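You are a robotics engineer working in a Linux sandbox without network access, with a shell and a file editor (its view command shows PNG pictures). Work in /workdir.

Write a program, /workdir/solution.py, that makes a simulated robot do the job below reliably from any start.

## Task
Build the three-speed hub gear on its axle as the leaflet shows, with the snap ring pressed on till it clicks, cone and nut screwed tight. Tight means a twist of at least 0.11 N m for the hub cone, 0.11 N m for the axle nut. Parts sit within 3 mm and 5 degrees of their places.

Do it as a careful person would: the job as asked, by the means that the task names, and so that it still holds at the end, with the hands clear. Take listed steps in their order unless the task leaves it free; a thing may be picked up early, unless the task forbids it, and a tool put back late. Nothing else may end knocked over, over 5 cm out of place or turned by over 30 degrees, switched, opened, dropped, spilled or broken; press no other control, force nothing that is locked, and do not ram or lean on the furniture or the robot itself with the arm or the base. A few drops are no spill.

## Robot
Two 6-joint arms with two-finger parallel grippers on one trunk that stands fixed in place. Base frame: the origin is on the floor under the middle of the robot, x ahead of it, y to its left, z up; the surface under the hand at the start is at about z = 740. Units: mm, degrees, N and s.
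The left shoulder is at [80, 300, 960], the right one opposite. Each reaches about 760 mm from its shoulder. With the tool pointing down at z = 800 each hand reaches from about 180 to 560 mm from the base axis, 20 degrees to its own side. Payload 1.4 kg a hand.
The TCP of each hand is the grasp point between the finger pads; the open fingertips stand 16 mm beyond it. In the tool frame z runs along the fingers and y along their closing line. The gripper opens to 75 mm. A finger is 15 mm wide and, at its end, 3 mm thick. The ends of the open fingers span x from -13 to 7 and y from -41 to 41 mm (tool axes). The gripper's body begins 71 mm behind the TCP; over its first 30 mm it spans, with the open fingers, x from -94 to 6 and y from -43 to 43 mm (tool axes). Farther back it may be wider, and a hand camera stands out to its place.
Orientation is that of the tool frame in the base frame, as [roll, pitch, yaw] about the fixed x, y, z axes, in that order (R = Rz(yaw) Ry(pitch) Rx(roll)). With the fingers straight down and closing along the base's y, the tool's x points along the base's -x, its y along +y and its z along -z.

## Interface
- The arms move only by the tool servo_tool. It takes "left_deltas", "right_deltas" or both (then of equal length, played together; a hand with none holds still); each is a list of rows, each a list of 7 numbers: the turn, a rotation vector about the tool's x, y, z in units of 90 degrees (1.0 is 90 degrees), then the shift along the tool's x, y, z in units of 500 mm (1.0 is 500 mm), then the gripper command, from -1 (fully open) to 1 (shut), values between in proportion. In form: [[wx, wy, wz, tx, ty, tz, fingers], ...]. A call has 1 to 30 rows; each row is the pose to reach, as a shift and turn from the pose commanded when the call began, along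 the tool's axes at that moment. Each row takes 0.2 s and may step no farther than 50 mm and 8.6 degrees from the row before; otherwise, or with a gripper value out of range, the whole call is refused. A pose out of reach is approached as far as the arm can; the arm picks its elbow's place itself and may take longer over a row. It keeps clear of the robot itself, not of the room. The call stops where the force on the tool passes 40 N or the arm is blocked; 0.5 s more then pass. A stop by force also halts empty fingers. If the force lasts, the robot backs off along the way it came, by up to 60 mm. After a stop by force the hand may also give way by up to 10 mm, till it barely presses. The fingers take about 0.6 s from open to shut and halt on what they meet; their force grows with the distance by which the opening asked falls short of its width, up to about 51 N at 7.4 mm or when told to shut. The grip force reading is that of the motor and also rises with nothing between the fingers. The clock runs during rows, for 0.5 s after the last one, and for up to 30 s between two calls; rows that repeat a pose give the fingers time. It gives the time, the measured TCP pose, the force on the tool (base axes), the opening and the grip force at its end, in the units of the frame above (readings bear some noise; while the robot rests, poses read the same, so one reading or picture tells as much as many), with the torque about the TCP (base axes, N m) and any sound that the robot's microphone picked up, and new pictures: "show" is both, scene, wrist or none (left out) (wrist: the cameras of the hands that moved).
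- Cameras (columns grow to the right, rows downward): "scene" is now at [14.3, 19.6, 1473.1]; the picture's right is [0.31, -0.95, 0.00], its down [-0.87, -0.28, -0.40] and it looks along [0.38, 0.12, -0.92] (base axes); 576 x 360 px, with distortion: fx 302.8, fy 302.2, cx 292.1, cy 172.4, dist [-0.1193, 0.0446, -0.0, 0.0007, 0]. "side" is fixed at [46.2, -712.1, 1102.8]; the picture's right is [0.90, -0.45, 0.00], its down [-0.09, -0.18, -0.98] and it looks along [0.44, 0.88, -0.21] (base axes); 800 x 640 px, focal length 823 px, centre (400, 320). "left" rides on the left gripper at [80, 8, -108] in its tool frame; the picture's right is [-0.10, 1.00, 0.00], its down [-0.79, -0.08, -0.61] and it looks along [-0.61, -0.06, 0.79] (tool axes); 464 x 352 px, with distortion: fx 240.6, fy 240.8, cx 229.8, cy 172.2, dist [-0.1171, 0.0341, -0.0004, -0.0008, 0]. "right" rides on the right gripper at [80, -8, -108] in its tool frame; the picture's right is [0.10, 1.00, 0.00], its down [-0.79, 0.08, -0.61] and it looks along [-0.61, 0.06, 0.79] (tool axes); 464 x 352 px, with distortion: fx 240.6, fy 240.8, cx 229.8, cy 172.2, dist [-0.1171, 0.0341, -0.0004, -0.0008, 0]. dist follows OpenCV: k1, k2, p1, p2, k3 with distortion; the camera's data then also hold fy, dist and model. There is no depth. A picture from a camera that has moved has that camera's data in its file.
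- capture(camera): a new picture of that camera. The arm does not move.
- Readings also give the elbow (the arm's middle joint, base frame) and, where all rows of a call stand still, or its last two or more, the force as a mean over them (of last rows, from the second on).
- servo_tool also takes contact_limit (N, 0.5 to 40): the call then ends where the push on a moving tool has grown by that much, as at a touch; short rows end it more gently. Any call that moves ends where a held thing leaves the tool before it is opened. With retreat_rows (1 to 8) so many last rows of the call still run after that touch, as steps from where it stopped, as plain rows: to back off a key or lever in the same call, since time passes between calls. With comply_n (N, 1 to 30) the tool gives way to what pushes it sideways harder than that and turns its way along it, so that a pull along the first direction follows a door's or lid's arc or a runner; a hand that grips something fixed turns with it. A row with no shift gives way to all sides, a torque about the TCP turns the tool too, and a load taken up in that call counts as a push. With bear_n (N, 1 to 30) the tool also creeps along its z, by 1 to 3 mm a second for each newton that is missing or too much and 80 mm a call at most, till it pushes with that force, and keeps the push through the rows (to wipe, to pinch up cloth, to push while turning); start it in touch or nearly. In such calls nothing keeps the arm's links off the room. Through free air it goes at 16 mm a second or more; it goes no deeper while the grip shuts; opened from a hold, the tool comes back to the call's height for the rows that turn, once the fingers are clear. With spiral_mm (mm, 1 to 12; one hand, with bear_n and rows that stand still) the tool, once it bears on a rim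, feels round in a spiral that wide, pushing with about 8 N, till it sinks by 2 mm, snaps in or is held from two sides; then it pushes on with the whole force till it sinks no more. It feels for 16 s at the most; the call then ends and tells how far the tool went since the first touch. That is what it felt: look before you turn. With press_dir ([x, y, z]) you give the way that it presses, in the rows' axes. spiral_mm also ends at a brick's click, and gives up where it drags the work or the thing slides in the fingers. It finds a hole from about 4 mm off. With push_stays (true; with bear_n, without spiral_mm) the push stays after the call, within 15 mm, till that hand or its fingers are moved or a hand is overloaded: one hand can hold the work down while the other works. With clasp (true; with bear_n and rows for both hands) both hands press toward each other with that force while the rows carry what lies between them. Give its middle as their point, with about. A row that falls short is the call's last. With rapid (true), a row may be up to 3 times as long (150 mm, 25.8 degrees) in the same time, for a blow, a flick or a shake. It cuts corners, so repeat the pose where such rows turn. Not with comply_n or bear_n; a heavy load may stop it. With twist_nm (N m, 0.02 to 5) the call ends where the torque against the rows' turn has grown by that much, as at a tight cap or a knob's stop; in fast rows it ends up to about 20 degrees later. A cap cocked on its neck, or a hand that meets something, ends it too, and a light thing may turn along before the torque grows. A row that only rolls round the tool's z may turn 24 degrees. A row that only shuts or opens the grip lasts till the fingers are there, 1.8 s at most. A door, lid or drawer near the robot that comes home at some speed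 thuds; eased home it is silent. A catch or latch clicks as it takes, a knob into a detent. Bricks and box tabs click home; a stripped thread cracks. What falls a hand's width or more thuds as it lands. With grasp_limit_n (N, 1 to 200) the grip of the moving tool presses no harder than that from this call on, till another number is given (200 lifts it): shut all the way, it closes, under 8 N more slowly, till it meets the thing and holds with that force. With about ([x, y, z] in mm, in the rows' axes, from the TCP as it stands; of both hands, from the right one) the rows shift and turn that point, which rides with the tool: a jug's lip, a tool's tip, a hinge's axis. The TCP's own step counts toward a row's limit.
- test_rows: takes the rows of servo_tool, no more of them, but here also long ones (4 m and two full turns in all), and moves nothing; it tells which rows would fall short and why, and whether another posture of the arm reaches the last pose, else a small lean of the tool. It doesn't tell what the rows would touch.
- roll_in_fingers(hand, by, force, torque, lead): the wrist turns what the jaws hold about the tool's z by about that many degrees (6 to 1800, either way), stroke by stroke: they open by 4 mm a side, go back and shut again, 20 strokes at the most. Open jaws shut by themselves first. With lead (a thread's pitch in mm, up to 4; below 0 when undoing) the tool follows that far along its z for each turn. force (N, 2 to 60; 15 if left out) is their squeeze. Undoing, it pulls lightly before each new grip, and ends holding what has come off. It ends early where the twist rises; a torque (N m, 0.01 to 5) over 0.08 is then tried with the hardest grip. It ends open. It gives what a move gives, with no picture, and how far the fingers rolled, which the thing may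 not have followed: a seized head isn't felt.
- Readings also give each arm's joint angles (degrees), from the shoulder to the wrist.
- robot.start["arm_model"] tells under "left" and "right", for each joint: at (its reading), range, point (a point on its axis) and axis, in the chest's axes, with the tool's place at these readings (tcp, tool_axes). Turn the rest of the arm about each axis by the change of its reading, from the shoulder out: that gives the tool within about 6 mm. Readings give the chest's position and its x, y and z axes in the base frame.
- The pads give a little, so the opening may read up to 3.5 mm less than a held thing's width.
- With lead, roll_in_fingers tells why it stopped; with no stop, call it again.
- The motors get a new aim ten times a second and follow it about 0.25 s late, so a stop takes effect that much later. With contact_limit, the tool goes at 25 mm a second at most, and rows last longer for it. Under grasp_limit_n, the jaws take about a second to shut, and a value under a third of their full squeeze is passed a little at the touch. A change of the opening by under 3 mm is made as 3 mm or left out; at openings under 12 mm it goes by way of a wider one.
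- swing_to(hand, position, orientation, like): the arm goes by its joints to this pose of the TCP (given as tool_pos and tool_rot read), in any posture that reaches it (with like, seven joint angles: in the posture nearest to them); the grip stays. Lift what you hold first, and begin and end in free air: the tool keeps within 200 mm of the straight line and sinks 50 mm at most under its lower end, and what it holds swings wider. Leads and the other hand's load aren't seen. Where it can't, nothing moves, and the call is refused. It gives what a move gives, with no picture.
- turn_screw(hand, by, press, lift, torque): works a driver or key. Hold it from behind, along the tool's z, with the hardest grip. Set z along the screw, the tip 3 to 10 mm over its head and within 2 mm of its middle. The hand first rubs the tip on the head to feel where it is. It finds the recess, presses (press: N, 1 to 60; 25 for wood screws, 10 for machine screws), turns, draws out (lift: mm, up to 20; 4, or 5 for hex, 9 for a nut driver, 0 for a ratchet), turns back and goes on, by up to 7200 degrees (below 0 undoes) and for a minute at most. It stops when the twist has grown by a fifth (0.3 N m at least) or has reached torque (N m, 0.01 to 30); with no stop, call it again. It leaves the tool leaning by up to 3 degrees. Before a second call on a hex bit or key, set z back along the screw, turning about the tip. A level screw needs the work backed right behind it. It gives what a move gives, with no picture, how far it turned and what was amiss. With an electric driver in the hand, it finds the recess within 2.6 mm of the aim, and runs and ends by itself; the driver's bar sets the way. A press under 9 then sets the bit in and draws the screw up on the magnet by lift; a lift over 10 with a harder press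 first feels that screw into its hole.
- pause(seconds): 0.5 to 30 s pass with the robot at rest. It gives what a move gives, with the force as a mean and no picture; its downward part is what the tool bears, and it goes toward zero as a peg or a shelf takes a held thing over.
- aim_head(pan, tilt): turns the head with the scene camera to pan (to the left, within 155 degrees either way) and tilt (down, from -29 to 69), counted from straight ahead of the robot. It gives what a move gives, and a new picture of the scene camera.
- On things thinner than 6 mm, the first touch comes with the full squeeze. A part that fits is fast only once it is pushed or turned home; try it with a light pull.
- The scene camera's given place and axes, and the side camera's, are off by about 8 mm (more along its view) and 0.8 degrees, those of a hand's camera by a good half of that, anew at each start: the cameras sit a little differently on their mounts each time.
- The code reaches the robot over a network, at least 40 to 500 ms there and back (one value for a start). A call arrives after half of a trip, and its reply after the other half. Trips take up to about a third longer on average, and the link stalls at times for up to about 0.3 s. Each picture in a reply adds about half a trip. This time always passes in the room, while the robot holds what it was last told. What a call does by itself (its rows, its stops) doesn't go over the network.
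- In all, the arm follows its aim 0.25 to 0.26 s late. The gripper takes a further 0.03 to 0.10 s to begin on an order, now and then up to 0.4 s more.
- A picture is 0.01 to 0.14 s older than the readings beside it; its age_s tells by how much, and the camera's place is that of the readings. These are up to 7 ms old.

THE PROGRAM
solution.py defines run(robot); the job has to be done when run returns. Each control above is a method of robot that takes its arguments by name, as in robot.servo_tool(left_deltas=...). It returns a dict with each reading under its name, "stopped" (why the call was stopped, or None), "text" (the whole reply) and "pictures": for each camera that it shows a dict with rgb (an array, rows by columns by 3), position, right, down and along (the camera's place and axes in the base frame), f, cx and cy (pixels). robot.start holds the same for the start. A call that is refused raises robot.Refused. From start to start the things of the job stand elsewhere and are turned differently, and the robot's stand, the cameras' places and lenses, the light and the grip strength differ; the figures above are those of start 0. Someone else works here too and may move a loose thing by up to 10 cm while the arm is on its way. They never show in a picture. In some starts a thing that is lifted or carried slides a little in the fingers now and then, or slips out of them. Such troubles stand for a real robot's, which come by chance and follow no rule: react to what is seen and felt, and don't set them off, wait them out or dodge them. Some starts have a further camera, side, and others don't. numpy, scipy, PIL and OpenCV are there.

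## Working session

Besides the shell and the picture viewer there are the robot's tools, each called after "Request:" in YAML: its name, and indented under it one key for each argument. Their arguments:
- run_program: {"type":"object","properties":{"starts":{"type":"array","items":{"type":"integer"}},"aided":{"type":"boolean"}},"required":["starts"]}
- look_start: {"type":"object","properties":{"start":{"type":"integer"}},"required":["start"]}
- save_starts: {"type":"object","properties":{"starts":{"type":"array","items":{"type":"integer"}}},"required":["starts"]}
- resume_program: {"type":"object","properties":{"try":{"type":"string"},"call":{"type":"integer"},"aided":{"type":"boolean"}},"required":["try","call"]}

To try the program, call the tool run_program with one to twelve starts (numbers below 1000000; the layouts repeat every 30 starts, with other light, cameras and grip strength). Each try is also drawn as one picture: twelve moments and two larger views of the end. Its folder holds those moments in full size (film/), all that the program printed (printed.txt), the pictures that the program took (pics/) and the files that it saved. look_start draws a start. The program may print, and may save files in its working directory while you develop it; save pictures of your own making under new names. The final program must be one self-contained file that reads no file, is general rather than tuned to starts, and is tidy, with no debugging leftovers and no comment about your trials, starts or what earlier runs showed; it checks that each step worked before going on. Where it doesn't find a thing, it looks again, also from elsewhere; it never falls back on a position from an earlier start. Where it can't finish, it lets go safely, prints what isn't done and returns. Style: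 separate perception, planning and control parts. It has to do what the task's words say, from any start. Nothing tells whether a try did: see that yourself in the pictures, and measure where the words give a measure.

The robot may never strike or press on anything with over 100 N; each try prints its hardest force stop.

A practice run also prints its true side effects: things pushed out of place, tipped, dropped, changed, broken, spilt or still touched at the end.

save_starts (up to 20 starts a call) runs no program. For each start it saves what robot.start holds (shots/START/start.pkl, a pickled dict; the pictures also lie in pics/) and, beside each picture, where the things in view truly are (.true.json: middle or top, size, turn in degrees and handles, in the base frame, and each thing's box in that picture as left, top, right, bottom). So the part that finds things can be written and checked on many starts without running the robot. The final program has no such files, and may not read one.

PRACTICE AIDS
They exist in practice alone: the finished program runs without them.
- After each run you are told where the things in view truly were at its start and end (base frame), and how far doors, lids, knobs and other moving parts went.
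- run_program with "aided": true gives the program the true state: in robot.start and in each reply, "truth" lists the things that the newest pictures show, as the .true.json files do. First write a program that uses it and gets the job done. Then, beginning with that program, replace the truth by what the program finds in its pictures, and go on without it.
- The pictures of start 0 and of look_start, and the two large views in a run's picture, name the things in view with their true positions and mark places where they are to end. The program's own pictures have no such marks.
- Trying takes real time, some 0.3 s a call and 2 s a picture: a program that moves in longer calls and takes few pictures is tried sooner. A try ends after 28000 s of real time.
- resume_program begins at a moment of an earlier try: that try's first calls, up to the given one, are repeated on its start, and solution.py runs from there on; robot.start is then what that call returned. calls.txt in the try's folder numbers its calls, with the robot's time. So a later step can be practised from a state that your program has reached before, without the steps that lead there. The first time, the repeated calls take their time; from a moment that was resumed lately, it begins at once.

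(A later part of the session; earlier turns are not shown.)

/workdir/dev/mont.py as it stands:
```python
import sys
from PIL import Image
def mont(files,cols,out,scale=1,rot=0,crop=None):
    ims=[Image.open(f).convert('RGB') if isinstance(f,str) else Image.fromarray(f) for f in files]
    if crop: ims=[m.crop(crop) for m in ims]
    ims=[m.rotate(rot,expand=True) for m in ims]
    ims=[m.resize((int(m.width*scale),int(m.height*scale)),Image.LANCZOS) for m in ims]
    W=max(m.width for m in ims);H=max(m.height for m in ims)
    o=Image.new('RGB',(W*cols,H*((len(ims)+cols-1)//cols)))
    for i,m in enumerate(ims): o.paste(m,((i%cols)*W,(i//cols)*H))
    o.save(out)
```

```bash
cd /workdir; cat src/49_gauging.py src/32_models.py src/34_parts.py src/36_leaflet.py
```

```text
# ---------------------------------------------------------------------------
# Perception: gauging parts at the axle with both hands' cameras
# ---------------------------------------------------------------------------

def in_fingers(hold, kind):
    """Covariance of a held part's pose: it may slide and swing between the pads, but hardly across them."""
    narrow = kind.radius < 8
    return spread((0.7, 0.2 if narrow else 0.6, 0.7), (0.5, 2, 0.5) if narrow else 2, hold, apply(inv(hold), FINGERTIP[0]))


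def joined(bodies, origin, spacing=1.5):
    """One shape, in the frame origin, of upright bodies."""
    return functools.reduce(lambda shape, body: shape.join(body[0], inv(origin) @ body[1]), bodies, Shape(spacing))


def likeliest(shape, poses, views, others, penalties=0.0):
    """The one of the poses at which the shape's edges best suit the views."""
    full = 0.4 * len(shape.edges(np.array([200, 0, 0]))[0])
    merit = [sum(merits(view, shape, pose, np.zeros((1, 2)), others, full)[0] for view in views) for pose in poses]
    return poses[np.argmax(np.subtract(merit, penalties))]


class Gauge:
    """What a view by the working hand and one by the watching hand show of the stack on the axle."""

    def __init__(self, bench, views, focus, free=()):
        """The free parts of the stack are measured anew; the hands' errors are taken about the focus."""
        self.bench, self.views, self.hand, self.free, self.load = bench, views, views[0].own, free, None
        self.errors = {hand.body: Freedom(frame(focus), spread(2, 0.35)) for hand in (views[0].own, views[0].other)}
        self.fingers = Rider(*views[1].blockers[1], self.errors[self.hand.body], screens=False)
        axle, *stack = bench.built
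        self.groups = collections.defaultdict(list)
        for part in stack:
            rest = next((one for one in stack if not {one, *one.carriers} & set(free)), None)
            self.groups[next((one for one in (part, *part.carriers) if one in free), rest)].append(part)
        play = Freedom(axle.pose, spread((0.4, 0.4, 0.01), 0.01))
        self.riders = {axle: Rider(joined([axle.body], axle.pose), axle.pose)}
        for part, members in self.groups.items():
            freedoms = self.riders[part.carrier].freedoms if part.carrier in free else (play,)
            if part in free:
                freedoms += (Freedom(part.pose, spread(0.25, (1.2, 1.2, 1)) if part.carrier in free else spread(0.5, (0.7, 0.7, 4))),)
            self.riders[part] = Rider(joined([one.body for one in members], part.pose, 1.0 if part in free else 1.5), part.pose, *freedoms)

    @property
    def tool(self):
        return self.errors[self.hand.body].motion @ self.hand.body.tool(self.hand.posture)

    def others(self, *parts):
        return [(rider.shape, rider.pose) for part, rider in self.riders.items() if part not in parts]

    def register(self, load=None, hold=None):
        """Finds the hands' errors from the stack and the working fingers alone."""
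        cover = [] if load is None else [Rider(Shape().solid(np.concatenate(load.kind.shape.hulls)), self.tool @ hold)]
        stack = joined([part.body for part in self.bench.built], self.bench.fixture, 2)
        for view in self.views:
            shift = match(view.update(), stack, self.bench.fixture, 7, [(one.shape, one.pose) for one in cover], 1, 0.001)[0]
            error = self.errors[view.own.body]
            error.x[:3] = -view.pose[:3, :2] @ shift * norm(self.bench.axle + 80 * UP - view.pose[:3, 3]) / view.focal[0]
        cover = [Rider(one.shape, self.tool @ hold) for one in cover]
        adjust(self.views, self.errors, [*self.riders.values(), self.fingers, *cover], (3, 3, 2, 2))

    def find_held(self, kind, hold, known):
        """Seeks a part that may have slid or swung between the pads, which is less likely once its hold is known."""
        (own, watcher), at, others = self.views, self.tool @ hold, self.others()
        pinch, closing = apply(self.tool, FINGERTIP.mean(0)), self.tool[:3, 1]
        sight_line = unit(apply(at, UP * kind.height / 2) - own.pose[:3, 3])
        across, slides = np.cross(sight_line, closing), np.arange(-10, 11) * 0.6
        poses, penalties = [], []
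        wide = kind.radius > 20
        for swing in np.outer((-1, 1), (3, 6, 10, 14, 18, 23, 28, 34, 41, 50) if wide else (7, 15, 25, 38, 55, 75)).ravel().tolist() + [0]:
            pose = turned(at, closing * swing, pinch)
            shifts = own.project(pinch + np.outer(slides, across)) - own.project(pinch)
            slide = slides[np.argmax(merits(own, kind.shape, pose, shifts, others) - (slides / 16) ** 2)]
            for depth in slides[::1 if abs(swing) < 8 else 2 if abs(swing) < 20 else 3]:
                poses.append(shifted(pose, slide * across + depth * sight_line))
                moved = slide ** 2 + depth ** 2
                penalties.append(moved / 16 ** 2 + known * min(0.15, moved / 30) + (0.04 if wide else 0.11) * min(30, abs(swing)) ** 0.3)
        gains = (watcher.novelty - 0.5) * ~silhouette(watcher, watcher.blockers[1:])
        gains *= (norm(pinch - watcher.pose[:3, 3]) / watcher.focal[0]) ** 2 / (kind.radius * kind.height + 30)
        covers = [gains[silhouette(watcher, [(kind.shape, pose)])].sum() for pose in poses]
        return inv(self.tool) @ likeliest(kind.shape, poses, self.views, others, np.subtract(penalties, covers))

    def add_held(self, part, hold):
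        error = self.errors[self.hand.body]
        start = inv(error.motion) @ self.tool @ hold
        self.groups[part] = [part]
        self.riders[part] = Rider(part.kind.shape, start, error, Freedom(start, in_fingers(hold, part.kind)))

    def find_turn(self, carrier, span):
        """Finds how far a free part has spun on the axle, by what it carries or else by its marks."""
        pose, riders = self.riders[carrier].pose, self.bench.riders(carrier)
        others = self.others(carrier, *riders)
        if len(riders) * carrier.kind.period >= 180:
            turns = np.arange(-span, span + 1, 2.5)
            found = likeliest(joined([part.body for part in riders], carrier.pose, 1.0), [pose @ upright((0, 0, 0), turn) for turn in turns],
                              self.views, [*others, (carrier.kind.shape, pose)], 0.001 * np.abs(turns))
        else:
            found = by_marks(carrier.kind, pose, self.views, others, span)
        freedom = self.riders[carrier].freedoms[-1]
        for rider in self.riders.values():
            if freedom in rider.freedoms:
                rider.start = turned(rider.start, UP * wrap(yaw_of(found) - yaw_of(pose)), freedom.pose[:3, 3])

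    def measure(self, load, hold, known):
        """Fits everything to the views; where they agree, the parts take their measured poses."""
        self.load = load
        self.register(load, hold)
        if load is not None:
            self.add_held(load, self.find_held(load.kind, hold, known))
        if self.free and self.free[0].kind.marks:
            self.find_turn(self.free[0], 10 if known else 50)
        adjust(self.views, self.errors, [*self.riders.values(), self.fingers], (3, 2, 2))
        newest = load or self.free[-1]
        good = all(rider.score > (0.35 if part is newest else 0.22) or rider.samples < 15 for part, rider in self.riders.items())
        if good:
            self.accept()
        return good

    def accept(self):
        for part, members in self.groups.items():
            pose = self.riders[part].pose
            if part.kind.marks and part in (*self.free, self.load) and not self.bench.riders(part):
                pose = by_marks(part.kind, pose, self.views, self.others(part), 8)
            motion = pose @ inv(part.pose)
            for one in members:
                one.pose = motion @ one.pose


class Approach:
    """Follows a part at rest through the views of a hand that closes in on it; the hand may be off by some millimetres."""

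    def __init__(self, bench, part, view):
        self.bench, self.part, self.level = bench, part, part.pose[2, 3]
        self.views, self.trays = [], []
        self.add(view)

    def add(self, view):
        """Takes in a view. Over the tray, the earlier views are moved so that they see the tray where this one does."""
        for earlier in self.views:
            earlier.slack = 0.8
        view.attention = np.float32(view.clear)
        if self.part.home is not None:
            shape, guess = self.bench.tray_shape(1.5), (self.trays or [self.bench.tray])[-1]
            tray = max((sight(view, shape, guess, doubt) for doubt in (3, 8)[:1 if self.trays else 2]), key=lambda found: found.score).pose
            for earlier in self.views:
                earlier.pose, earlier.slack = tray @ inv(guess) @ earlier.pose, 0.8
            self.trays.append(tray)
        view.slack = 0.05
        self.views.append(view)

    def guesses(self):
        """Poses to start from, how far off they may be, and the bodies that may hide the part."""
        part, kind, others = self.part, self.part.kind, self.bench.bodies([self.part])
        if self.trays:
            rest = [(one.kind.shape, self.trays[-1] @ one.home) for one in self.bench.on_tray if one is not part]
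            return [self.trays[-1] @ part.home], (1, 1, 0.7), [(TRAY, self.trays[-1]), *rest]
        if len(self.views) > 2:
            return [part.pose], (2, 2, 1.5), others
        turns = np.arange(0, 180, 12) if part.lying or kind is PAWL else np.arange(0, kind.period, 12) if kind in (NUT, CLUTCH) else [0]
        pose = seek_resting(kind.shape, [turned(part.pose, UP * turn, part.middle) for turn in turns], self.views, 10, others)
        return [pose] + [turned(pose, UP * 180, apply(pose, UP * kind.height / 2))] * (part.lying and kind is PAWL), (10, 10, 1.5), others

    def locate(self, view):
        """Fits the part to the views so far; gives the score."""
        self.add(view)
        part, (starts, doubt, others), fits = self.part, self.guesses(), []
        for start in starts:
            expected = start if self.trays else raised(start, self.level - start[2, 3])
            fits.append(fit(part.kind.shape, expected, spread(doubt, (0.4, 0.4, 8), start), self.views, others, start=start))
        found = max(fits, key=lambda found: found.score)
        if found.score > 0.4:
            part.pose = by_marks(part.kind, found.pose, self.views[:2], others) if part.kind.marks else found.pose
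        note("locate", part, self.views, found.score, found.pose, np.array([one.score for one in fits]))
        return found.score


def mirrored(points, opening):
    """Points of one finger (y counted from its pad), placed on both fingers."""
    return [(np.array(points, float) + (0, opening / 2, 0)) * (1, side, 1) for side in (1, -1)]


def finger_outline(opening):
    """The edges of the fingers that the hand's own camera sees."""
    shape = Shape(2)
    for chain in ([(4.87, 0, 16.45), (4.87, 3.34, 16.45), (5.57, 7.77, -11.25), (5.51, 23.16, -48)],
                  [(5.58, 3.36, -50), (4.87, 0, 16.45), (-5.98, 0, 14.33), (-20.68, 0.5, 0),
                   (-40.42, 1.86, -22), (-56.06, 2.78, -40)]):
        for points in mirrored(chain, opening):
            for start, end in zip(points, points[1:]):
                shape.line(start, end)
    return shape


def box(x, y, z):
    return list(itertools.product(x, y, z))


@functools.lru_cache(maxsize=None)
def hand_shape(opening, with_camera=True):
    """The gripper's bodies in the tool frame."""
    sections = [[(front, inner, z), (front, outer, z), (back, rear, z), (back, inner, z)] for z, front, back, inner, outer, rear in
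                ((16.9, 5.24, -5.37, 0, 3.34, 2.72), (-11.25, 5.53, -30.8, 1.3, 7.77, 8.38), (-48, 5.54, -66.1, 3.3, 23.2, 22.4))]
    shape = Outline(2)
    for corners in (sections[0] + sections[1], sections[1] + sections[2], box((-92, 6), (3, 24), (-70, -48))):
        for finger in mirrored(corners, opening):
            shape.solid(finger)
    for tip, middle, root in zip(*(mirrored(section, opening) for section in sections)):
        for start, end in (*zip(tip, np.roll(tip, 1, 0)), *zip(tip, middle), *zip(middle, (middle + root) / 2)):
            shape.line(start, end)
    shape.solid(box((-94, 6), (-45, 45), (-130, -56)))
    if with_camera:
        shape.solid(apply(frame((80, 0, -108), rot((0, -37.7, 0))), box((-22, 22), (-30, 30), (-27, 1))))
        shape.solid(box((-25, 90), (-25, 25), (-140, -115))).solid(box((-78, 35), (-35, 35), (-205, -130)))
    return shape


FINGERTIP = np.array([(5.24, 0, 16.9), (-5.37, 0, 16.9)])
PEDESTAL = Shape().solid(box((-160, 162), (-418, 418), (845, 895)))
FIXTURE = (Shape(2.5).prism(rectangle(64, 96), 0, 7.25).prism(rectangle(39.5, 39.5), 7.25, 28.2)
           .cylinder(12.76, 28.2, 40.8).cylinder(8.6, 40.8, 59).cylinder(8.57, 59, 69.6, rims=(False, True))
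           .cylinder(4.67, 69.6, 145, rims=(False, False)).circle(3.66, 146.7))
FIXTURE_PLATE = Shape().solid(box((-32, 32), (-48, 48), (0, 7.25)))
FIXTURE_FITTINGS = Shape().solid(box((-18, 18), (-18, 18), (7, 28))).cylinder(12, 28, 70).cylinder(4.7, 70, 147)
for bolt in rectangle(40.1, 74.3):
    FIXTURE.circle(4.9, 11.45, bolt)
    FIXTURE_FITTINGS.cylinder(4.9, 7.25, 11.45, bolt)


def tube(radius, height, bore, spacing=1.0):
    return Shape(spacing).cylinder(radius, 0, height).circle(bore, height)


PIN_HOLES = ngon(16.05, 3)
PAWL_SLOTS = ngon(17.7, 2, 90)
SNAP_BORE = 18


def cage_shape():
    shape = Shape().cylinder(28, 0, 5).cylinder(23.6, 5, 18).circle(9.1, 18)
    for hole in PIN_HOLES:
        shape.circle(2.7, 18, hole)
    return shape


def plate_shape():
    shape = tube(22, 5, 5.35, 1.5)
    for hole in PIN_HOLES:
        shape.circle(2.8, 5, hole)
    return shape


def gear_ring_shape():
    shape = Shape().cylinder(28, 0, 33.8).cylinder(24, 33.8, 40).circle(10.9, 40)
    for slot in PAWL_SLOTS:
        shape.outline(rectangle(13.2, 6.1, slot), 40)
    return shape


def sprocket_shape():
    tooth = np.array([(22.9, -3.4), (29.3, -1.7), (29.3, 1.7), (22.9, 3.4)])
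    teeth = np.concatenate([tooth @ rot(UP * (7 + k * 360 / 13))[:2, :2].T for k in range(13)])
    shape = Shape(1.5).outline(teeth, 4.05).circle(18, 5)
    return shape.cylinder(22, 0, 5, rims=(False, False), flanks=False).cylinder(29.3, 1, 4, rims=(False, False), flanks=False)


def pawl_shape():
    half = np.array([(3.35, -2.5), (6, -0.45), (6, 2.5)])
    return Shape(1).prism(np.r_[half, -half], 0, 14)


def ball_ring_shape():
    return Shape().cylinder(29, 0, 19).cylinder(27.7, 19, 20, rims=(False, False), flanks=False).circle(14.9, 20)


def driver_shape():
    return (Shape().cylinder(13.8, 0, 9.7).cylinder(21.5, 9.7, 13.3).cylinder(17.55, 13.3, 26, rims=(True, False))
            .circle(17.55, 27.5).circle(12.4, 27.5))


def cone_shape():
    return Shape(1).cylinder(10.1, 0, 2.2, rims=(True, False)).cylinder(12.3, 2.2, 13.7).circle(4.5, 13.7)


Marks = collections.namedtuple("Marks", "rings width phase")
Marks.__doc__ = "Holes, slots or grooves: circles (radius and height) that run through them, and their width and bearing in degrees."
BRASS, DARK, SILVER, BLUE = "brass", "dark", "silver", "blue"


class Kind:
    """A kind of part: its shape, the turn after which it looks the same (0 if round), and its colour."""

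    def __init__(self, name, shape, period, colour, marks=None):
        self.name, self.shape, self.period, self.colour, self.marks = name, shape, period, colour, marks
        corners = np.concatenate(shape.hulls)
        self.height, self.radius = corners[:, 2].max(), np.hypot(*corners[:, :2].T).max()
        self.shows_at = self.height * (0.85 if colour == SILVER else 0.5)


AXLE = Kind("axle", FIXTURE, 180, SILVER)
CAGE = Kind("planet cage", cage_shape(), 120, BRASS, Marks([(radius, 18) for radius in (15, 16, 17)], 18, 0))
PIN = Kind("pinion pin", Shape(1).cylinder(2.5, 0.5, 27.3, rims=(True, False)).circle(1.8, 28).circle(1.8, 0), 0, SILVER)
PINION = Kind("planet pinion", tube(8, 10, 2.7), 0, DARK)
PLATE = Kind("cage plate", plate_shape(), 120, BRASS, Marks([(radius, 5) for radius in (15, 16, 17)], 18, 0))
CLUTCH = Kind("sliding clutch", tube(8, 19, 5.05).prism(rectangle(24, 6), 0, 4).prism(rectangle(6, 24), 0, 4), 90, DARK)
GEAR_RING = Kind("gear ring", gear_ring_shape(), 180, SILVER, Marks([(radius, 40) for radius in (16.7, 17.7, 18.7)], 42, 90))
SPRING = Kind("clutch spring", Shape(1).cylinder(6.7, 0.7, 17.3), 0, BLUE)
PAWL = Kind("pawl", pawl_shape(), 180, DARK)
BALL_RING = Kind("ball ring", ball_ring_shape(), 0, DARK)
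DRIVER = Kind("sprocket driver", driver_shape(), 120, SILVER, Marks([(17.3, height) for height in (15.5, 18, 20.5, 23, 25)], 14, 0))
SPROCKET = Kind("sprocket", sprocket_shape(), 360 / 13, DARK)
SNAP_RING = Kind("snap ring", Shape().cylinder(21.95, 0.5, 4.5).circle(SNAP_BORE, 4.5), 0, BLUE)
RACE = Kind("ball race", Shape(1).cylinder(11.8, 0.5, 4).circle(5.6, 4), 0, BRASS)
CONE = Kind("hub cone", cone_shape(), 0, DARK)
NUT = Kind("axle nut", Shape(1).prism(ngon(9.85, 6), 0, 8.6).circle(5.2, 8.6), 60, SILVER)

PARTS_LIST = collections.Counter({CAGE: 1, PIN: 3, PINION: 3, PLATE: 1, CLUTCH: 1, GEAR_RING: 1, SPRING: 1, PAWL: 2,
                                  BALL_RING: 1, DRIVER: 1, SPROCKET: 1, SNAP_RING: 1, RACE: 1, CONE: 1, NUT: 1})
LYING = {PAWL: 2.5, SPRING: 7.0, PIN: 2.5, PINION: 7.8}
ON_TRAY = [(PIN, upright((-62, 95, 10))), (PIN, upright((-62, 55, 10))), (PIN, upright((-62, 15, 10))),
           (PLATE, upright((-5, 80.2, 20), 40)), (SPROCKET, upright((15.2, -5.2, 20), 10)),
           (SNAP_RING, upright((45.2, -88.5, 20))), (RACE, upright((-17.3, -85.8, 20)))]
TRAY = Shape(2.5).prism(rectangle(164, 240.4), 0, 10).prism(rectangle(28, 230.6, (-62, 0)), 10, 16)
TRAY_FITTINGS = Shape().cylinder(6, 10, 22, (55, 80)).solid(box((-66, -58), (-88, -24), (15, 16)))


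def loaded_tray(contents=ON_TRAY, spacing=2.5):
    """The tray with the parts that it holds."""
    shape = Shape(spacing).join(TRAY, np.eye(4))
    for kind, pose in contents:
        shape.join(kind.shape, pose)
    return shape


# ---------------------------------------------------------------------------
# The leaflet
# ---------------------------------------------------------------------------

AXLE_TOP = 146.7


class Step(collections.namedtuple("Step", "kind carrier height entries offsets period drop", defaults=([(0, 0)], 0, 0))):
    """A part, the part that locates it, its foot's height when it is let go, the heights at which it enters a fit,
    its places on the locating part, the turns by which it fits there (0 if any), and how much deeper it ends."""

    @property
    def eccentric(self):
        return self.kind in (PIN, PINION, PAWL)


LEAFLET = [Step(CAGE, AXLE, 41.4, (AXLE_TOP, 69.6)),
           Step(PIN, CAGE, 49.6, (59.4,), PIN_HOLES),
           Step(PINION, PIN, 59.4, (77.6,)),
           Step(PLATE, CAGE, 69.4, (AXLE_TOP, 77.6), period=120),
           Step(CLUTCH, AXLE, 74.4, (AXLE_TOP,)),
           Step(GEAR_RING, CAGE, 47.4, (77.6, 69.4)),
           Step(SPRING, AXLE, 93.4, (AXLE_TOP,)),
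           Step(PAWL, GEAR_RING, 81.4, (87.4,), PAWL_SLOTS, 180),
           Step(BALL_RING, GEAR_RING, 82, (95.4,)),
           Step(DRIVER, BALL_RING, 91.8, (AXLE_TOP, 102)),
           Step(SPROCKET, DRIVER, 105.8, (117.8,), period=120),
           Step(SNAP_RING, DRIVER, 112.3, (119.5,), drop=1.3),
           Step(RACE, DRIVER, 121.5, (AXLE_TOP,), drop=5),
           Step(CONE, AXLE, 126.5, (AXLE_TOP,), drop=4),
           Step(NUT, AXLE, 142.3, (AXLE_TOP,), drop=6)]


class Site(collections.namedtuple("Site", "step carrier offset")):
    """One place of a step."""

    def seat(self, yaw=0.0, height=None):
        """The part's pose there, turned as near to yaw as it fits, or the same at another height."""
        if self.step.period:
            yaw += wrap(yaw_of(self.carrier.pose) - yaw, self.step.period)
        top = apply(self.carrier.pose, (*self.offset, self.carrier.kind.height))
        return upright((*top[:2], TABLE + (self.step.height if height is None else height)), yaw)

    @property
    def movable(self):
        """The parts that locate the place and may have shifted on the axle, outermost first."""
        return [part for part in (self.carrier, *self.carrier.carriers) if part.kind is not AXLE][::-1]
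```

```bash
cd /workdir; cat src/40_vision.py src/42_colour.py src/47_finding.py
```

```text
# ---------------------------------------------------------------------------
# Perception: fitting models to pictures
# ---------------------------------------------------------------------------

class View:
    """A picture with its lens, the camera's pose and the robot's own parts that stand in it."""

    def __init__(self, picture, pose, blockers=()):
        self.picture, self.rgb = picture, picture["rgb"]
        self.focal = np.array([picture["f"], picture.get("fy", picture["f"])])
        self.centre = np.array([picture["cx"], picture["cy"]])
        self.distortion = np.array(picture.get("dist", [0] * 5), float)
        self.pose = pose
        self.blockers = list(blockers)
        self.slack = 1.0
        self.novelty = self.attention = None

    def image(self):
        """The picture with its noise smoothed and its shadows lifted."""
        return cv2.GaussianBlur(255 * (self.rgb.astype(np.float32) / 255) ** 0.8, (0, 0), 0.6)

    def slopes(self):
        return [cv2.Sobel(self.image, -1, dx, 1 - dx) / 8 * (1 if self.attention is None else self.attention[..., None]) for dx in (1, 0)]

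    def contrast(self):
        return contrast_to_bench(self.rgb)

    def clear(self):
        """The pixels that no part of the robot covers."""
        return ~silhouette(self, self.blockers, 3)

    def attend(self, earlier, bodies):
        """Heeds only the bodies and what has come into the picture since an earlier one from the same place."""
        kernel, now, before = np.ones((3, 3)), np.log(self.image + 25), np.log(earlier.image + 25)
        change = np.maximum(now - cv2.dilate(before, kernel), cv2.erode(before, kernel) - now).max(2)
        self.novelty = np.where(earlier.clear, cv2.morphologyEx(np.clip(change / 0.1 - 0.6, 0, 1), cv2.MORPH_CLOSE, kernel), 0.5)
        heeded = np.maximum(cv2.dilate(np.maximum(self.novelty, ~earlier.clear), np.ones((5, 5))), silhouette(self, bodies, 5))
        self.attention = cv2.blur(np.float32(np.maximum(heeded, 0.15)), (3, 3))

    def pixels(self, points):
        """Pixels of points given in the camera's frame."""
        depth = np.maximum(points[:, 2], 1)
        x, y = np.clip(points[:, 0] / depth, -3, 3), np.clip(points[:, 1] / depth, -3, 3)
        r2 = x * x + y * y
        k1, k2, p1, p2, k3 = self.distortion
        gain = 1 + r2 * (k1 + r2 * (k2 + r2 * k3))
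        return np.c_[x * gain + 2 * p1 * x * y + p2 * (r2 + 2 * x * x),
                     y * gain + p1 * (r2 + 2 * y * y) + 2 * p2 * x * y] * self.focal + self.centre

    def project(self, points):
        return self.pixels(apply(inv(self.pose), np.reshape(points, (-1, 3))))

    def on_level(self, pixels, z):
        """Where the rays through the pixels meet the level z."""
        lens = np.array([[self.focal[0], 0, self.centre[0]], [0, self.focal[1], self.centre[1]], [0, 0, 1]])
        flat = cv2.undistortPoints(np.reshape(pixels, (-1, 1, 2)).astype(float), lens, self.distortion)[:, 0]
        rays = np.c_[flat, np.ones(len(flat))] @ self.pose[:3, :3].T
        return self.pose[:3, 3] + rays * ((z - self.pose[2, 3]) / np.minimum(rays[:, 2:], -1e-3))

    def inside(self, pixels, border=3):
        return ((pixels > border) & (pixels < np.array(self.rgb.shape[1::-1]) - 1 - border)).all(-1)

    def sees(self, points, others, owner=None):
        """Which of the points neither the other bodies nor the hands hide."""
        free = np.ones(len(points), bool)
        for shape, pose in (*others, *(blocker for blocker in self.blockers if blocker[0] is not owner)):
            into = inv(pose)
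            free[free] = ~shape.hides(apply(into, points[free]), apply(into, self.pose[:3, 3]), 0.4)
        return free

    def edges(self, shape, pose, others=()):
        """The shape's visible edge samples: points, pixels, image normals and weights."""
        to_camera = inv(self.pose) @ pose
        eye = inv(to_camera)[:3, 3]
        points, tangents = shape.edges(eye)
        seen = apply(to_camera, points)
        pixels = self.pixels(seen)
        keep = self.inside(pixels) & (seen[:, 2] > 20) & ~shape.hides(points, eye, -0.2)
        keep[keep] = self.sees(apply(pose, points[keep]), others, shape)
        points, pixels = points[keep], pixels[keep]
        along = self.pixels(apply(to_camera, points + 0.5 * tangents[keep])) - pixels
        length = np.linalg.norm(along, axis=1) + 1e-9
        normals = np.c_[-along[:, 1], along[:, 0]] / length[:, None]
        return points, pixels, normals, np.minimum(1, length * shape.spacing)

    def seek(self, pixels, normals, reach):
        """Offset along each normal to the likeliest edge in the picture, and how distinct it is (0 to 1)."""
        steps = np.arange(-reach - 1.5, reach + 1.51, 0.5)
        lines = pixels[:, None] + steps[None, :, None] * normals[:, None]
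        across = np.c_[normals[:, 1], -normals[:, 0]][:, None]
        profile = sum(sample(self.image, lines + side * across) for side in (-0.8, 0, 0.8)) / 3
        slope = cv2.blur(np.linalg.norm(profile[:, 2:] - profile[:, :-2], axis=2), (3, 1))
        if self.attention is not None:
            slope *= sample(self.attention, lines[:, 1:-1])
        left, middle, right, steps = slope[:, :-2], slope[:, 1:-1], slope[:, 2:], steps[2:-2]
        merit = np.sqrt(middle) * ((middle >= left) & (middle > right)) * np.exp(-(steps / reach) ** 2)
        best = np.arange(len(pixels)), merit.argmax(1)
        bend = np.minimum(left[best] - 2 * middle[best] + right[best], -1e-6)
        offsets = steps[best[1]] + np.clip(0.25 * (left[best] - right[best]) / bend, -0.5, 0.5)
        return offsets, np.clip((middle[best] - 3) / 8, 0, 1) * (merit[best] > 0)

    def gradients(self, pose, points, normals):
        """How far edge samples move along their normals when the shape shifts and turns in its own frame."""
        to_camera = inv(self.pose) @ pose
        seen = apply(to_camera, points)
        pixels = self.pixels(seen)
        shift = np.array([((self.pixels(seen + 0.05 * axis) - pixels) * normals).sum(1) / 0.05
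                          for axis in to_camera[:3, :3].T]).T
        return np.c_[shift, np.radians(np.cross(points, shift))]


def sample(image, pixels):
    pixels = pixels.astype(np.float32)
    return cv2.remap(image, pixels[..., 0], pixels[..., 1], cv2.INTER_LINEAR, borderMode=cv2.BORDER_REPLICATE)


Fit = collections.namedtuple("Fit", "pose score samples information")
EDGE_NOISE = 0.8


def spread(shift, turn, pose=None, about=(0, 0, 0)):
    """Covariance of a pose in its own frame, from deviations along and about the base frame's axes."""
    R = np.eye(3) if pose is None else pose[:3, :3].T
    mix = np.zeros((6, 6))
    mix[:3, :3] = mix[3:, 3:] = R
    mix[:3, 3:] = np.radians(np.cross(about, R.T).T)
    return mix @ np.diag(np.r_[np.ones(3) * shift, np.ones(3) * turn] ** 2) @ mix.T


def solve_edges(rows, prior, state, reach):
    """The step that best closes the offsets of edge samples, its information, and how well each sample then agrees."""
    offsets, weights, distinct, J = rows[:, 0], rows[:, 1], rows[:, 2], rows[:, 3:]
    step = np.zeros(J.shape[1])
    for scale in reach / np.array([1, 1.7, 2.4, 3]):
        w = weights * distinct / (1 + ((J @ step - offsets) / scale) ** 2) ** 2 / EDGE_NOISE ** 2
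        information = J.T @ (J * w[:, None])
        step = np.linalg.solve(information + prior, J.T @ (w * offsets) - prior @ state)
    return step, information, distinct * np.exp(-((J @ step - offsets) / 0.9) ** 2)


def fit(shape, pose, covariance, views, others=(), reaches=(4, 3, 2, 2), start=None):
    """Moves a shape from where it is expected, or from a start near there, till its edges lie on those in the pictures."""
    x = np.r_[np.zeros(6) if start is None else untwist(inv(pose) @ start), np.zeros(2 * len(views))]
    prior = block_diag(np.linalg.inv(covariance), *[np.eye(2) / view.slack ** 2 for view in views])
    for reach in reaches:
        at, rows = pose @ twist(x), []
        for view, shift in zip(views, np.arange(len(x))[6:].reshape(-1, 2)):
            points, pixels, normals, weights = view.edges(shape, at, others)
            if len(points):
                offsets, distinct = view.seek(pixels + x[shift], normals, reach)
                J = np.zeros((len(points), len(x)))
                J[:, :6], J[:, shift] = view.gradients(at, points, normals), normals
                rows.append(np.c_[offsets, weights, distinct, J])
        if sum(map(len, rows)) < 6:
            return Fit(pose, 0.0, 0.0, np.zeros((6, 6)))
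        rows = np.concatenate(rows)
        step, information, agree = solve_edges(rows, prior, x, reach)
        x += step
    return Fit(pose @ twist(x), float(agree @ rows[:, 1] / rows[:, 1].sum()), float(rows[:, 1].sum()), information[:6, :6])


class Freedom:
    """An unknown small motion, with its covariance in a given frame."""

    def __init__(self, pose, covariance):
        self.pose, self.covariance, self.x = pose, covariance, np.zeros(6)

    @property
    def motion(self):
        return self.pose @ twist(self.x) @ inv(self.pose)

    def effect(self, pose):
        """How a pose that rides along moves, in its own frame, with this motion."""
        T = inv(pose) @ self.pose
        R = T[:3, :3]
        return np.block([[R, np.radians(np.cross(T[:3, 3], R.T).T)], [np.zeros((3, 3)), R]])


class Rider:
    """A shape whose pose depends on unknown motions."""

    def __init__(self, shape, pose, *freedoms, screens=True):
        self.shape, self.start, self.freedoms, self.screens = shape, pose, freedoms, screens
        self.score = self.samples = 0.0

    @property
    def pose(self):
        return functools.reduce(np.matmul, [freedom.motion for freedom in self.freedoms] + [self.start])


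def adjust(views, errors, riders, reaches=(5, 4, 3, 2, 2)):
    """Fits the errors of the hands (by body) and the riders' freedoms together to the hands' views."""
    freedoms = list(dict.fromkeys([*errors.values(), *(one for rider in riders for one in rider.freedoms)]))
    prior = block_diag(*[np.linalg.inv(freedom.covariance) for freedom in freedoms])
    for reach in reaches:
        rows, owners = [], []
        for view, (i, rider) in itertools.product([view.update(errors) for view in views], enumerate(riders)):
            others = [(other.shape, other.pose) for other in riders if other is not rider and other.screens]
            points, pixels, normals, weights = view.edges(rider.shape, rider.pose, others)
            if len(points):
                offsets, distinct = view.seek(pixels, normals, reach)
                effects = [((one in rider.freedoms) - (one is errors[view.own.body])) * one.effect(rider.pose) for one in freedoms]
                rows.append(np.c_[offsets, weights, distinct, view.gradients(rider.pose, points, normals) @ np.hstack(effects)])
                owners += [i] * len(points)
        if not rows:
            return
        rows = np.concatenate(rows)
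        step, _, agree = solve_edges(rows, prior, np.concatenate([freedom.x for freedom in freedoms]), reach)
        for freedom, change in zip(freedoms, step.reshape(-1, 6)):
            freedom.x = freedom.x + change
    for i, rider in enumerate(riders):
        weights = rows[:, 1] * np.equal(owners, i)
        rider.samples, rider.score = weights.sum(), agree @ weights / (weights.sum() + 1e-6)
    for view in views:
        view.update(errors)


def merits(view, shape, pose, shifts, others=(), full=None):
    """How well the shape's edges lie on the picture's, for each shift in pixels; fewer edges than full count for less."""
    _, pixels, normals, weights = view.edges(shape, pose, others)
    if len(pixels) < 6:
        return np.zeros(len(shifts))
    few, total = slice(None, None, 1 + len(pixels) // 200), weights.sum()
    pixels, normals, weights = pixels[few], normals[few], weights[few]
    right, down = (sample(slope, pixels + shifts[:, None]) for slope in view.slopes)
    across = np.linalg.norm(right * normals[:, :1] + down * normals[:, 1:], axis=2)
    along = np.linalg.norm(right * normals[:, 1:] - down * normals[:, :1], axis=2)
    merit = ((across - along) / (across + along + 6)) @ weights / weights.sum()
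    return merit if full is None else (merit - 0.12) * min(1, total / full)


def match(view, shape, pose, span, others=(), step=1.5, cost=0.0):
    """The shift in the picture, of span pixels at most, that best lays the shape's edges on the picture's."""
    steps = np.arange(-math.ceil(span / step), math.ceil(span / step) + 1) * step
    shifts = np.stack(np.meshgrid(steps, steps), -1).reshape(-1, 2)
    merit = merits(view, shape, pose, shifts, others) - (cost + 1e-9) * (shifts ** 2).sum(1)
    return shifts[merit.argmax()], float(merit.max())


def seek_resting(shape, poses, views, doubt, others):
    """The one of the poses that, slid along its level by doubt at most, best suits the views."""
    spans = [doubt * view.focal[0] / norm(poses[0][:3, 3] - view.pose[:3, 3]) for view in views]
    matches = [[match(view, shape, pose, span, others) for view, span in zip(views, spans)] for pose in poses]
    best = np.argmax([sum(merit for _, merit in one) for one in matches])
    places = [slid(view, poses[best], shift) for view, (shift, _) in zip(views, matches[best])]
    return np.average(places, 0, [merit ** 4 + 1e-9 for _, merit in matches[best]])


def by_marks(kind, pose, views, others=(), span=180):
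    """The pose turned about its axis, by span at most, so that its marks lie on places darker than both their sides."""
    rings, width, phase = kind.marks
    bearings, outward = wrap(np.arange(360)), np.c_[ngon(1, 360, phase), np.zeros(360)]
    windows = [np.abs(bearings) < width / 2] + [np.abs(bearings - side * (width / 2 + 4.5)) < 3.6 for side in (1, -1)]
    contrast, weight = np.zeros(360), np.zeros(360)
    for view, (radius, height) in itertools.product(views, rings):
        eye, points = apply(inv(pose), view.pose[:3, 3]), apply(pose, radius * outward + height * UP)
        facing = unit(eye - height * UP)[2] > 0.22 if height == kind.height else outward @ direction(heading(eye)) > 0.35
        pixels = view.project(points)
        seen = facing & view.inside(pixels) & view.sees(points + 0.5 * UP, others)
        light = np.log(sample(view.image, pixels[None])[0].sum(1) + 30)
        shares = np.array([circular(seen, window) for window in windows])
        inside, *sides = np.array([circular(light * seen, window) for window in windows]) / (shares + 1e-6)
        trust = (shares.min(0) > 0.75) / norm(eye)
        contrast += trust * (np.minimum(*sides) - inside)
        weight += trust
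    period = round(kind.period)
    merit = contrast.reshape(-1, period).sum(0) / (weight.reshape(-1, period).sum(0) + 1e-3 * len(rings))
    turns = wrap(np.arange(period), period)
    best = np.argmax(np.where(np.abs(turns) <= span, merit - 0.002 * np.abs(turns) * (span < 180), -9))
    if merit[best] < 0.04:
        return pose
    offsets = wrap(turns - turns[best], period)
    top = np.maximum(merit - 0.7 * merit[best], 0) * (np.abs(offsets) < 8)
    return pose @ upright((0, 0, 0), turns[best] + offsets @ top / top.sum())


def circular(values, window):
    """The mean of values round a circle under a window, for each turn of the window."""
    return np.fft.irfft(np.fft.rfft(values) * np.fft.rfft(window / window.sum()))


def slid(view, pose, shift, point=(0, 0, 0)):
    """The pose moved along its level so that a point of it appears shifted by so many pixels."""
    point = apply(pose, point)
    return shifted(pose, view.on_level(view.project(point) + shift, point[2])[0] - point)


def tints(rgb):
    """Log ratios of red and of blue to green, and the log of green."""
    logs = np.log(cv2.GaussianBlur(rgb.astype(np.float32), (0, 0), 0.8) + 8)
    return np.dstack([logs[..., 0] - logs[..., 1], logs[..., 2] - logs[..., 1], logs[..., 1]])


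def contrast_to_bench(rgb):
    """The tints of a picture less those of the green bench round about."""
    tint = tints(rgb)
    green = (tint[..., :2].max(2) < -0.02) & (tint[..., :2].sum(2) < -0.17) & (tint[..., 2] > 4.3)
    if green.sum() < 500:
        return tint - np.float32([-0.2, -0.17, 4.95])
    usual = np.median(tint[green], axis=0)
    plain = (np.abs(tint - usual) < (0.09, 0.09, 0.6)).all(2).astype(np.float32)[..., None]
    small = cv2.resize(np.dstack([tint * plain, plain]), None, fx=0.125, fy=0.125, interpolation=cv2.INTER_AREA)
    small = cv2.GaussianBlur(small, (0, 0), 2.5) + np.r_[usual, 1].astype(np.float32) * 0.002
    return tint - cv2.resize(small[..., :3] / small[..., 3:], rgb.shape[1::-1])


def stands_out(contrast):
    """How surely (0 to 1) each pixel shows something other than the bench."""
    hue = np.hypot(contrast[..., 0], contrast[..., 1])
    return np.clip(np.maximum(hue / 0.26, np.abs(contrast[..., 2] + 0.1) / 0.8), 0, 1)


def silhouette(view, things, grow=0):
    """Mask of the pixels that the shapes cover."""
    mask = np.zeros(view.rgb.shape[:2], np.uint8)
    for shape, pose in things:
        for corners in shape.hulls:
            seen = apply(inv(view.pose) @ pose, corners)
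            seen = seen[(seen[:, 2] > 5) & (np.abs(seen[:, :2]).max(1) < 2.5 * seen[:, 2])]
            if len(seen) > 2:
                cv2.fillConvexPoly(mask, cv2.convexHull((view.pixels(seen) * 16).round().astype(np.int32)), 1, shift=4)
    return cv2.dilate(mask, np.ones((2 * grow + 1,) * 2, np.uint8)) > 0


def blobs(mask, least):
    """The pixels of each patch of a mask."""
    count, labels, stats, _ = cv2.connectedComponentsWithStats(mask.astype(np.uint8))
    for label in range(1, count):
        left, top, width, height, area = stats[label]
        if area >= least:
            yield np.argwhere(labels[top:top + height, left:left + width] == label)[:, ::-1] + (left, top)


# ---------------------------------------------------------------------------
# Perception: finding things on the bench
# ---------------------------------------------------------------------------

def enclosing(points):
    """Middle, length, width and heading of the least rectangle round points on the bench."""
    middle, (length, width), yaw = cv2.minAreaRect(points[:, :2].astype(np.float32))
    return (np.r_[middle, TABLE], length, width, yaw) if length > width else (np.r_[middle, TABLE], width, length, yaw + 90)


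def sight(view, shape, pose, doubt, others=()):
    """Fits a large shape to one view whose camera may be off by doubt millimetres at the shape."""
    points = view.edges(shape, pose, others)[0]
    if doubt > 2 and len(points):
        middle = points.mean(0)
        distance = norm(apply(pose, middle) - view.pose[:3, 3])
        pose = slid(view, pose, match(view, shape, pose, doubt * view.focal[0] / distance, others)[0], middle)
    view.slack = 0.01
    reaches = (6, 5, 4, 3, 2, 2) if doubt > 2 else (3, 2, 2)
    return fit(shape, pose, spread(doubt, doubt / 4), [view], others, reaches)


def is_steel_blue(contrast):
    return (contrast[..., 1] > 0.13) & (contrast[..., 1] > contrast[..., 0] + 0.03) & (contrast[..., 2] < -0.15)


def is_wood(contrast):
    return (contrast[..., 0] > 0.25) & (contrast[..., 1] < 0.05)


def find_fixture(views):
    """The view and the fit that show best the fixture on which most views agree."""
    found = []
    for view in views:
        for pixels in blobs(is_steel_blue(view.contrast) & view.clear, 300):
            middle, length, width, yaw = enclosing(view.on_level(pixels[::5], TABLE + 7))
            if 70 < length < 145 and 45 < width < 115:
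                guesses = [upright(middle, yaw + turn) for turn in range(0, 180, 10)]
                guess = max(guesses, key=lambda pose: match(view, FIXTURE, pose, 12, step=3)[1])
                found.append((view, sight(view, FIXTURE, guess, 12)))
    merits = np.array([max(0, one.score - 0.6) * one.samples for _, one in found])
    if not merits.any():
        raise Setback("the axle was not found")
    places = np.array([one.pose[:2, 3] for _, one in found])
    agreed = (np.linalg.norm(places[:, None] - places, axis=2) < 60) @ merits
    return found[np.argmax(merits * (agreed > 0.6 * agreed.max()))]


class Grid:
    """Cells that cover the bench within the arms' reach."""

    STEP = 4.0
    CELLS = np.stack(np.meshgrid(np.arange(60, 860, STEP), np.arange(-760, 760, STEP), indexing="ij"), -1)

    @classmethod
    def votes(cls, views, masks, z):
        """For each cell at the level z, how many views have it in their mask, and how many see it at all."""
        coarse = cv2.resize(cls.CELLS, None, fx=0.2, fy=0.2, interpolation=cv2.INTER_AREA)
        points = np.c_[coarse.reshape(-1, 2), np.full(coarse.size // 2, z)]
        counts = np.zeros((*cls.CELLS.shape[:2], 2))
        for view, mask in zip(views, masks):
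            seen = apply(inv(view.pose), points)
            pixels = np.where(seen[:, 2:] > 0.45 * np.linalg.norm(seen, axis=1)[:, None], view.pixels(seen), -1e4)
            pixels = cv2.resize(pixels.reshape(coarse.shape), cls.CELLS.shape[1::-1])
            both = np.dstack([mask & view.clear, view.clear]).astype(np.float32)
            counts += sample(both, pixels) * view.inside(pixels)[..., None]
        return counts[..., 0], counts[..., 1]

    @classmethod
    def points(cls, pixels):
        return cls.CELLS[pixels[:, 1], pixels[:, 0]]


def find_tray(views, shape):
    """The pose of the wooden tray that holds this job's flat parts."""
    wood, seen = Grid.votes(views, [is_wood(view.contrast) for view in views], TABLE + 10)
    best, pose = 0.0, None
    for cells in blobs(cv2.morphologyEx(np.uint8(wood > 0.5 * seen + 0.3), cv2.MORPH_OPEN, np.ones((5, 5))), 1200):
        middle, length, width, yaw = enclosing(Grid.points(cells))
        if length < 330 and width < 260:
            near = sorted(views, key=lambda view: -len(view.edges(TRAY, upright(middle, yaw + 90))[0]))[:4]
            for guess in upright(middle, yaw + 90), upright(middle, yaw - 90):
                for one in (sight(view, shape, guess, 15) for view in near):
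                    if one.score * one.samples > best and one.score > 0.3:
                        best, pose = one.score * one.samples, upright((*one.pose[:2, 3], TABLE), yaw_of(one.pose))
    if pose is None:
        raise Setback("the tray was not found")
    return pose


def calibrate_on(calibration, views, landmark, shape, doubts, least):
    """Adds the sightings of a landmark to the calibration, view by view."""
    left = list(views)
    for doubt in doubts:
        for view in list(left):
            place = calibration.places[landmark]
            if len(view.update().edges(shape, place)[0]) > 120:
                found = sight(view, shape, place, doubt)
                if found.score > least and found.samples > 100:
                    calibration.add(view, landmark, found)
                    calibration.solve(2, settled=doubt < 10)
                    left.remove(view)
    for view in views:
        view.update()


def calibrate(bodies, views):
    """Finds the fixture and the tray, and with them the arms' errors."""
    calibration, tray = Calibration(bodies), loaded_tray()
    first, found = find_fixture(views)
    calibration.add(first, FIXTURE, found)
    calibration.solve(settled=False)
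    calibrate_on(calibration, [view for view in views if view is not first], FIXTURE, FIXTURE, (40, 25), 0.62)
    calibration.places[TRAY] = find_tray([view.update() for view in views], tray)
    calibrate_on(calibration, views, TRAY, tray, (12,), 0.45)
    for landmark, shape, least in (FIXTURE, FIXTURE, 0.6), (TRAY, tray, 0.45):
        calibration.sightings = [one for one in calibration.sightings if one.landmark is not landmark]
        calibrate_on(calibration, views, landmark, shape, (5,), least)
    return calibration


def refine(calibration, views):
    """Adds views from close by to the calibration."""
    for view in views:
        view.attention = np.float32(view.clear)
    for landmark, shape, least in (FIXTURE, FIXTURE, 0.55), (TRAY, loaded_tray(), 0.5):
        before = list(calibration.sightings)
        for doubts in (10, 5), (3,):
            calibration.sightings = list(before)
            calibrate_on(calibration, views, landmark, shape, doubts, least)
```

```bash
cd /workdir; grep -n -i -E "SHORT|SETBACK|TEXT|stock|gripped|detour" runs/057_start49/log.txt | grep -v "gripped 2[0-9]" | tail -50 | cut -c1-190; cat dev/sn.py dev/dv.py | head -70
```

```text
487:   c1276 SETBACK the cage plate does not go in
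488:checkpoint setback1276 call 1276 t 1376
569:   c1437 SETBACK the cage plate does not go in
570:checkpoint setback1437 call 1437 t 1553
587:   c1472 gripped 42.6 44
673:   c1648 SETBACK the cage plate does not go in
674:checkpoint setback1648 call 1648 t 1777
776:   c1856 gripped 14.7 15
794:   c1910 gripped 55.2 56
820:   c1970 gripped 13.1 14
830:   c2000 detour pawl right 20.0 84.8 [394.3  50.2 765.7] 0.0 28
837:   c2019 gripped 3.9 5
851:   c2055 gripped 10.8 12
863:   c2086 detour pawl right 20.0 -72.9 [394.3  50.2 765.7] 0.0 28
870:   c2105 gripped 3.9 5
881:   c2128 gripped 55.7 56
883:   c2133 gripped 55.9 56
893:   c2157 gripped 10.8 12
912:   c2207 gripped 57.3 58
913:  SHORT 2209 stopped stopped (left hand): the held thing left the tool; the commanded pose is now the measured one
914:  TEXT 2209 stopped (left hand): the held thing left the tool; the commanded pose is now the measured one
916:   c2218 SETBACK the parts at the axle do not look as they should
917:checkpoint setback2218 call 2218 t 2330
920:   c2231 SETBACK the ball ring is not on the axle
921:checkpoint setback2231 call 2231 t 2338
922:   c2316 stock ball ring 0.6 [556.1 102.6 750. ] False 0.0 False
931:   c2335 gripped 56.8 58
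949:   c2383 gripped 33.8 35.2
970:   c2436 gripped 56.4 58
988:   c2484 gripped 41.9 43.9
1002:  TEXT 2518 heard: snap
1016:  SHORT 2546 stopped stopped in row 5 (right hand): the held thing left the tool; the commanded pose is now the measured one
1017:   c2546 SETBACK the right arm stopped: stopped in row 5 (right hand): the held thing left the tool; the commanded pose is now the measured one
1018:checkpoint setback2546 call 2546 t 2613
1020:   c2629 SETBACK the ball race was not found
1021:checkpoint setback2629 call 2629 t 2662
1023:   c2709 SETBACK the ball race was not found
1024:checkpoint setback2709 call 2709 t 2710
1026:   c2789 SETBACK the ball race was not found
1027:checkpoint setback2789 call 2789 t 2762
1029:   c2869 SETBACK the ball race was not found
1030:checkpoint setback2869 call 2869 t 2812
1032:   c2949 SETBACK the ball race was not found
1033:checkpoint setback2949 call 2949 t 2858
1035:   c3029 SETBACK the ball race was not found
1036:checkpoint setback3029 call 3029 t 2902
1038:   c3109 SETBACK the ball race was not found
1039:checkpoint setback3109 call 3109 t 2951
1045:    raise Setback(f"the {step.kind.name} could not be fitted")
1046:<run_path>.Setback: the ball race could not be fitted
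# show notes: sn.py rundir n n n ... [s=scale] [w=size] [c=cols] [raw]
from dv import *
o=dict(s='3',w='400',c='4');A=[a for a in sys.argv[2:] if a.isdigit()];o.update(a.split('=') for a in sys.argv[2:] if '=' in a)
ims=[];d=sys.argv[1] if '/' in sys.argv[1] else '../runs/'+sys.argv[1]
for n in map(int,A):
    tag,kind,pose,views,bodies=undump(f'{d}/n{n:03d}.pkl');c=apply(pose,UP*kind.height/2)
    for v in views[-2:] if 'last' not in sys.argv else views[-1:]:
        near=[b for b in bodies if norm((b[1][:3,3]-c)[:2])<45]
        m=draw(v,[] if 'raw' in sys.argv else [(kind.shape,pose)]+near,float(o['s']),c,(int(o['w']),)*2);
        if 'nov' in sys.argv and getattr(v,'novelty',None) is not None:
            ims.append(m);v.rgb=np.uint8(np.dstack([v.novelty]*3)*200);m=draw(v,[(kind.shape,pose)],float(o['s']),c,(int(o['w']),)*2)
        cv2.putText(m,str(n),(3,14),0,.5,(255,255,0));ims.append(m)
mont(ims,int(o['c']),'../pics/a.png')
from lib import *
import pickle,glob,sys,json
from mont import mont
from scipy.spatial import cKDTree
np.set_printoptions(precision=2,suppress=True,linewidth=200)
def campose(p):
    u,_,v=np.linalg.svd(np.array([p['right'],p['down'],p['along']],float).T);return frame(p['position'],u@v)
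def toolpose(r,s): return frame(r[s+'_tool_pos'],Rotation.from_euler('xyz',r[s+'_tool_rot'],degrees=True).as_matrix())
def draw(view,items,scale=3,about=None,size=(300,300),flip=True,gamma=.75):
    m=cv2.resize((255*(view.rgb/255.)**gamma).astype(np.uint8),None,fx=scale,fy=scale,interpolation=cv2.INTER_CUBIC)
    C=[(255,0,0),(255,0,255),(0,0,255),(0,160,255)]
    for i,(s,T) in enumerate(items):
        uv=view.edges(s,T,[o for j,o in enumerate(items) if j!=i])[1]
        for u in uv:cv2.circle(m,tuple((((u+.5)*scale-.5)*16).astype(int)),10,C[i%4],-1,cv2.LINE_AA,4)
    if about is not None:m=cv2.getRectSubPix(m,size,tuple(np.clip(view.project(about)[0],0,[463,351])*scale))
    return m[::-1,::-1].copy() if flip else m
class Frozen:
    def __init__(s):s.c=[];s.i=None
    def __enter__(s):
        s.old=Shape._samples
        def f(sh,L,m):
            if s.i is None:s.c.append(s.old(sh,L,m));return s.c[-1]
            s.i+=1;return s.c[s.i-1]
        Shape._samples=f;return s
    def __exit__(s,*a):Shape._samples=s.old
def dimfit(build,D,obs,cov,fixed=(),iters=5,reach=2,dsig=1.5,quiet=False):
    """obs: list of [views,pose]"""
    D=dict(D);keys=[k for k in D if k not in fixed];obs=[list(o) for o in obs];ns=lambda d:type('d',(),d)
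    for it in range(iters):
        with Frozen() as F:
            sh=build(ns(D));alt=[]
            for k in keys:F.i=0;alt.append(build(ns({**D,k:D[k]+.02})))
        A=np.eye(len(keys))/dsig**2;b=np.zeros(len(keys));rs=[];sc=[]
        for o in obs:
            for v in o[0]:v.slack=.01
            f=fit(sh,o[1],cov,o[0],(),(reach+1,reach));T=o[1]=f.pose;sc.append(f.score);R=[]
            for v in o[0]:
                P,uv,n,w=v.edges(sh,T)
                if len(P)==0:continue
                off,g=v.seek(uv,n,reach);eye=(inv(T)@v.pose)[:3,3];allp=sh.edges(eye)[0]
                idx=cKDTree(allp).query(P)[1]
                K=np.array([((v.project(apply(T,a.edges(eye)[0][idx]))-uv)*n).sum(1)/.02 for a in alt]).T
                R.append(np.c_[-off,w*g/(1+(off/(reach/2.5))**2)**2,v.gradients(T,P,n),K])
            if not R:continue
            R=np.concatenate(R);r,w,J,K=R[:,0],R[:,1],R[:,2:8],R[:,8:]
            Hi=np.linalg.inv(J.T@(J*w[:,None])+np.linalg.inv(cov));B=K.T@(J*w[:,None])
            A+=K.T@(K*w[:,None])-B@Hi@B.T;b+=K.T@(w*r)-B@Hi@(J.T@(w*r));rs.append(np.sqrt((w*r*r).sum()/(w.sum()+1e-9)))
        for k,x in zip(keys,-np.linalg.solve(A,b)):D[k]+=x
    if not quiet:print('rms',np.mean(rs).round(2),'score',np.mean(sc).round(2),'dict('+','.join(f'{k}={v:.2f}' for k,v in D.items())+')')
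    return D,obs,build(ns(D))
def offline(f):
    st,L=pickle.load(open(f,'rb'));B={}
    for s in('left','right'):
        B[s]=Body(Chain(st['arm_model'][s],np.array(st['chest position'])),inv(toolpose(st,s))@campose(st['pictures'][s]));m=B[s].mount
        sc=B[s].find_mount([l[4] for l in L if l[1]==s and l[0]=='sweep'][:12:2],75);B[s].mscore=sc
    def mk():
        V=[]
```

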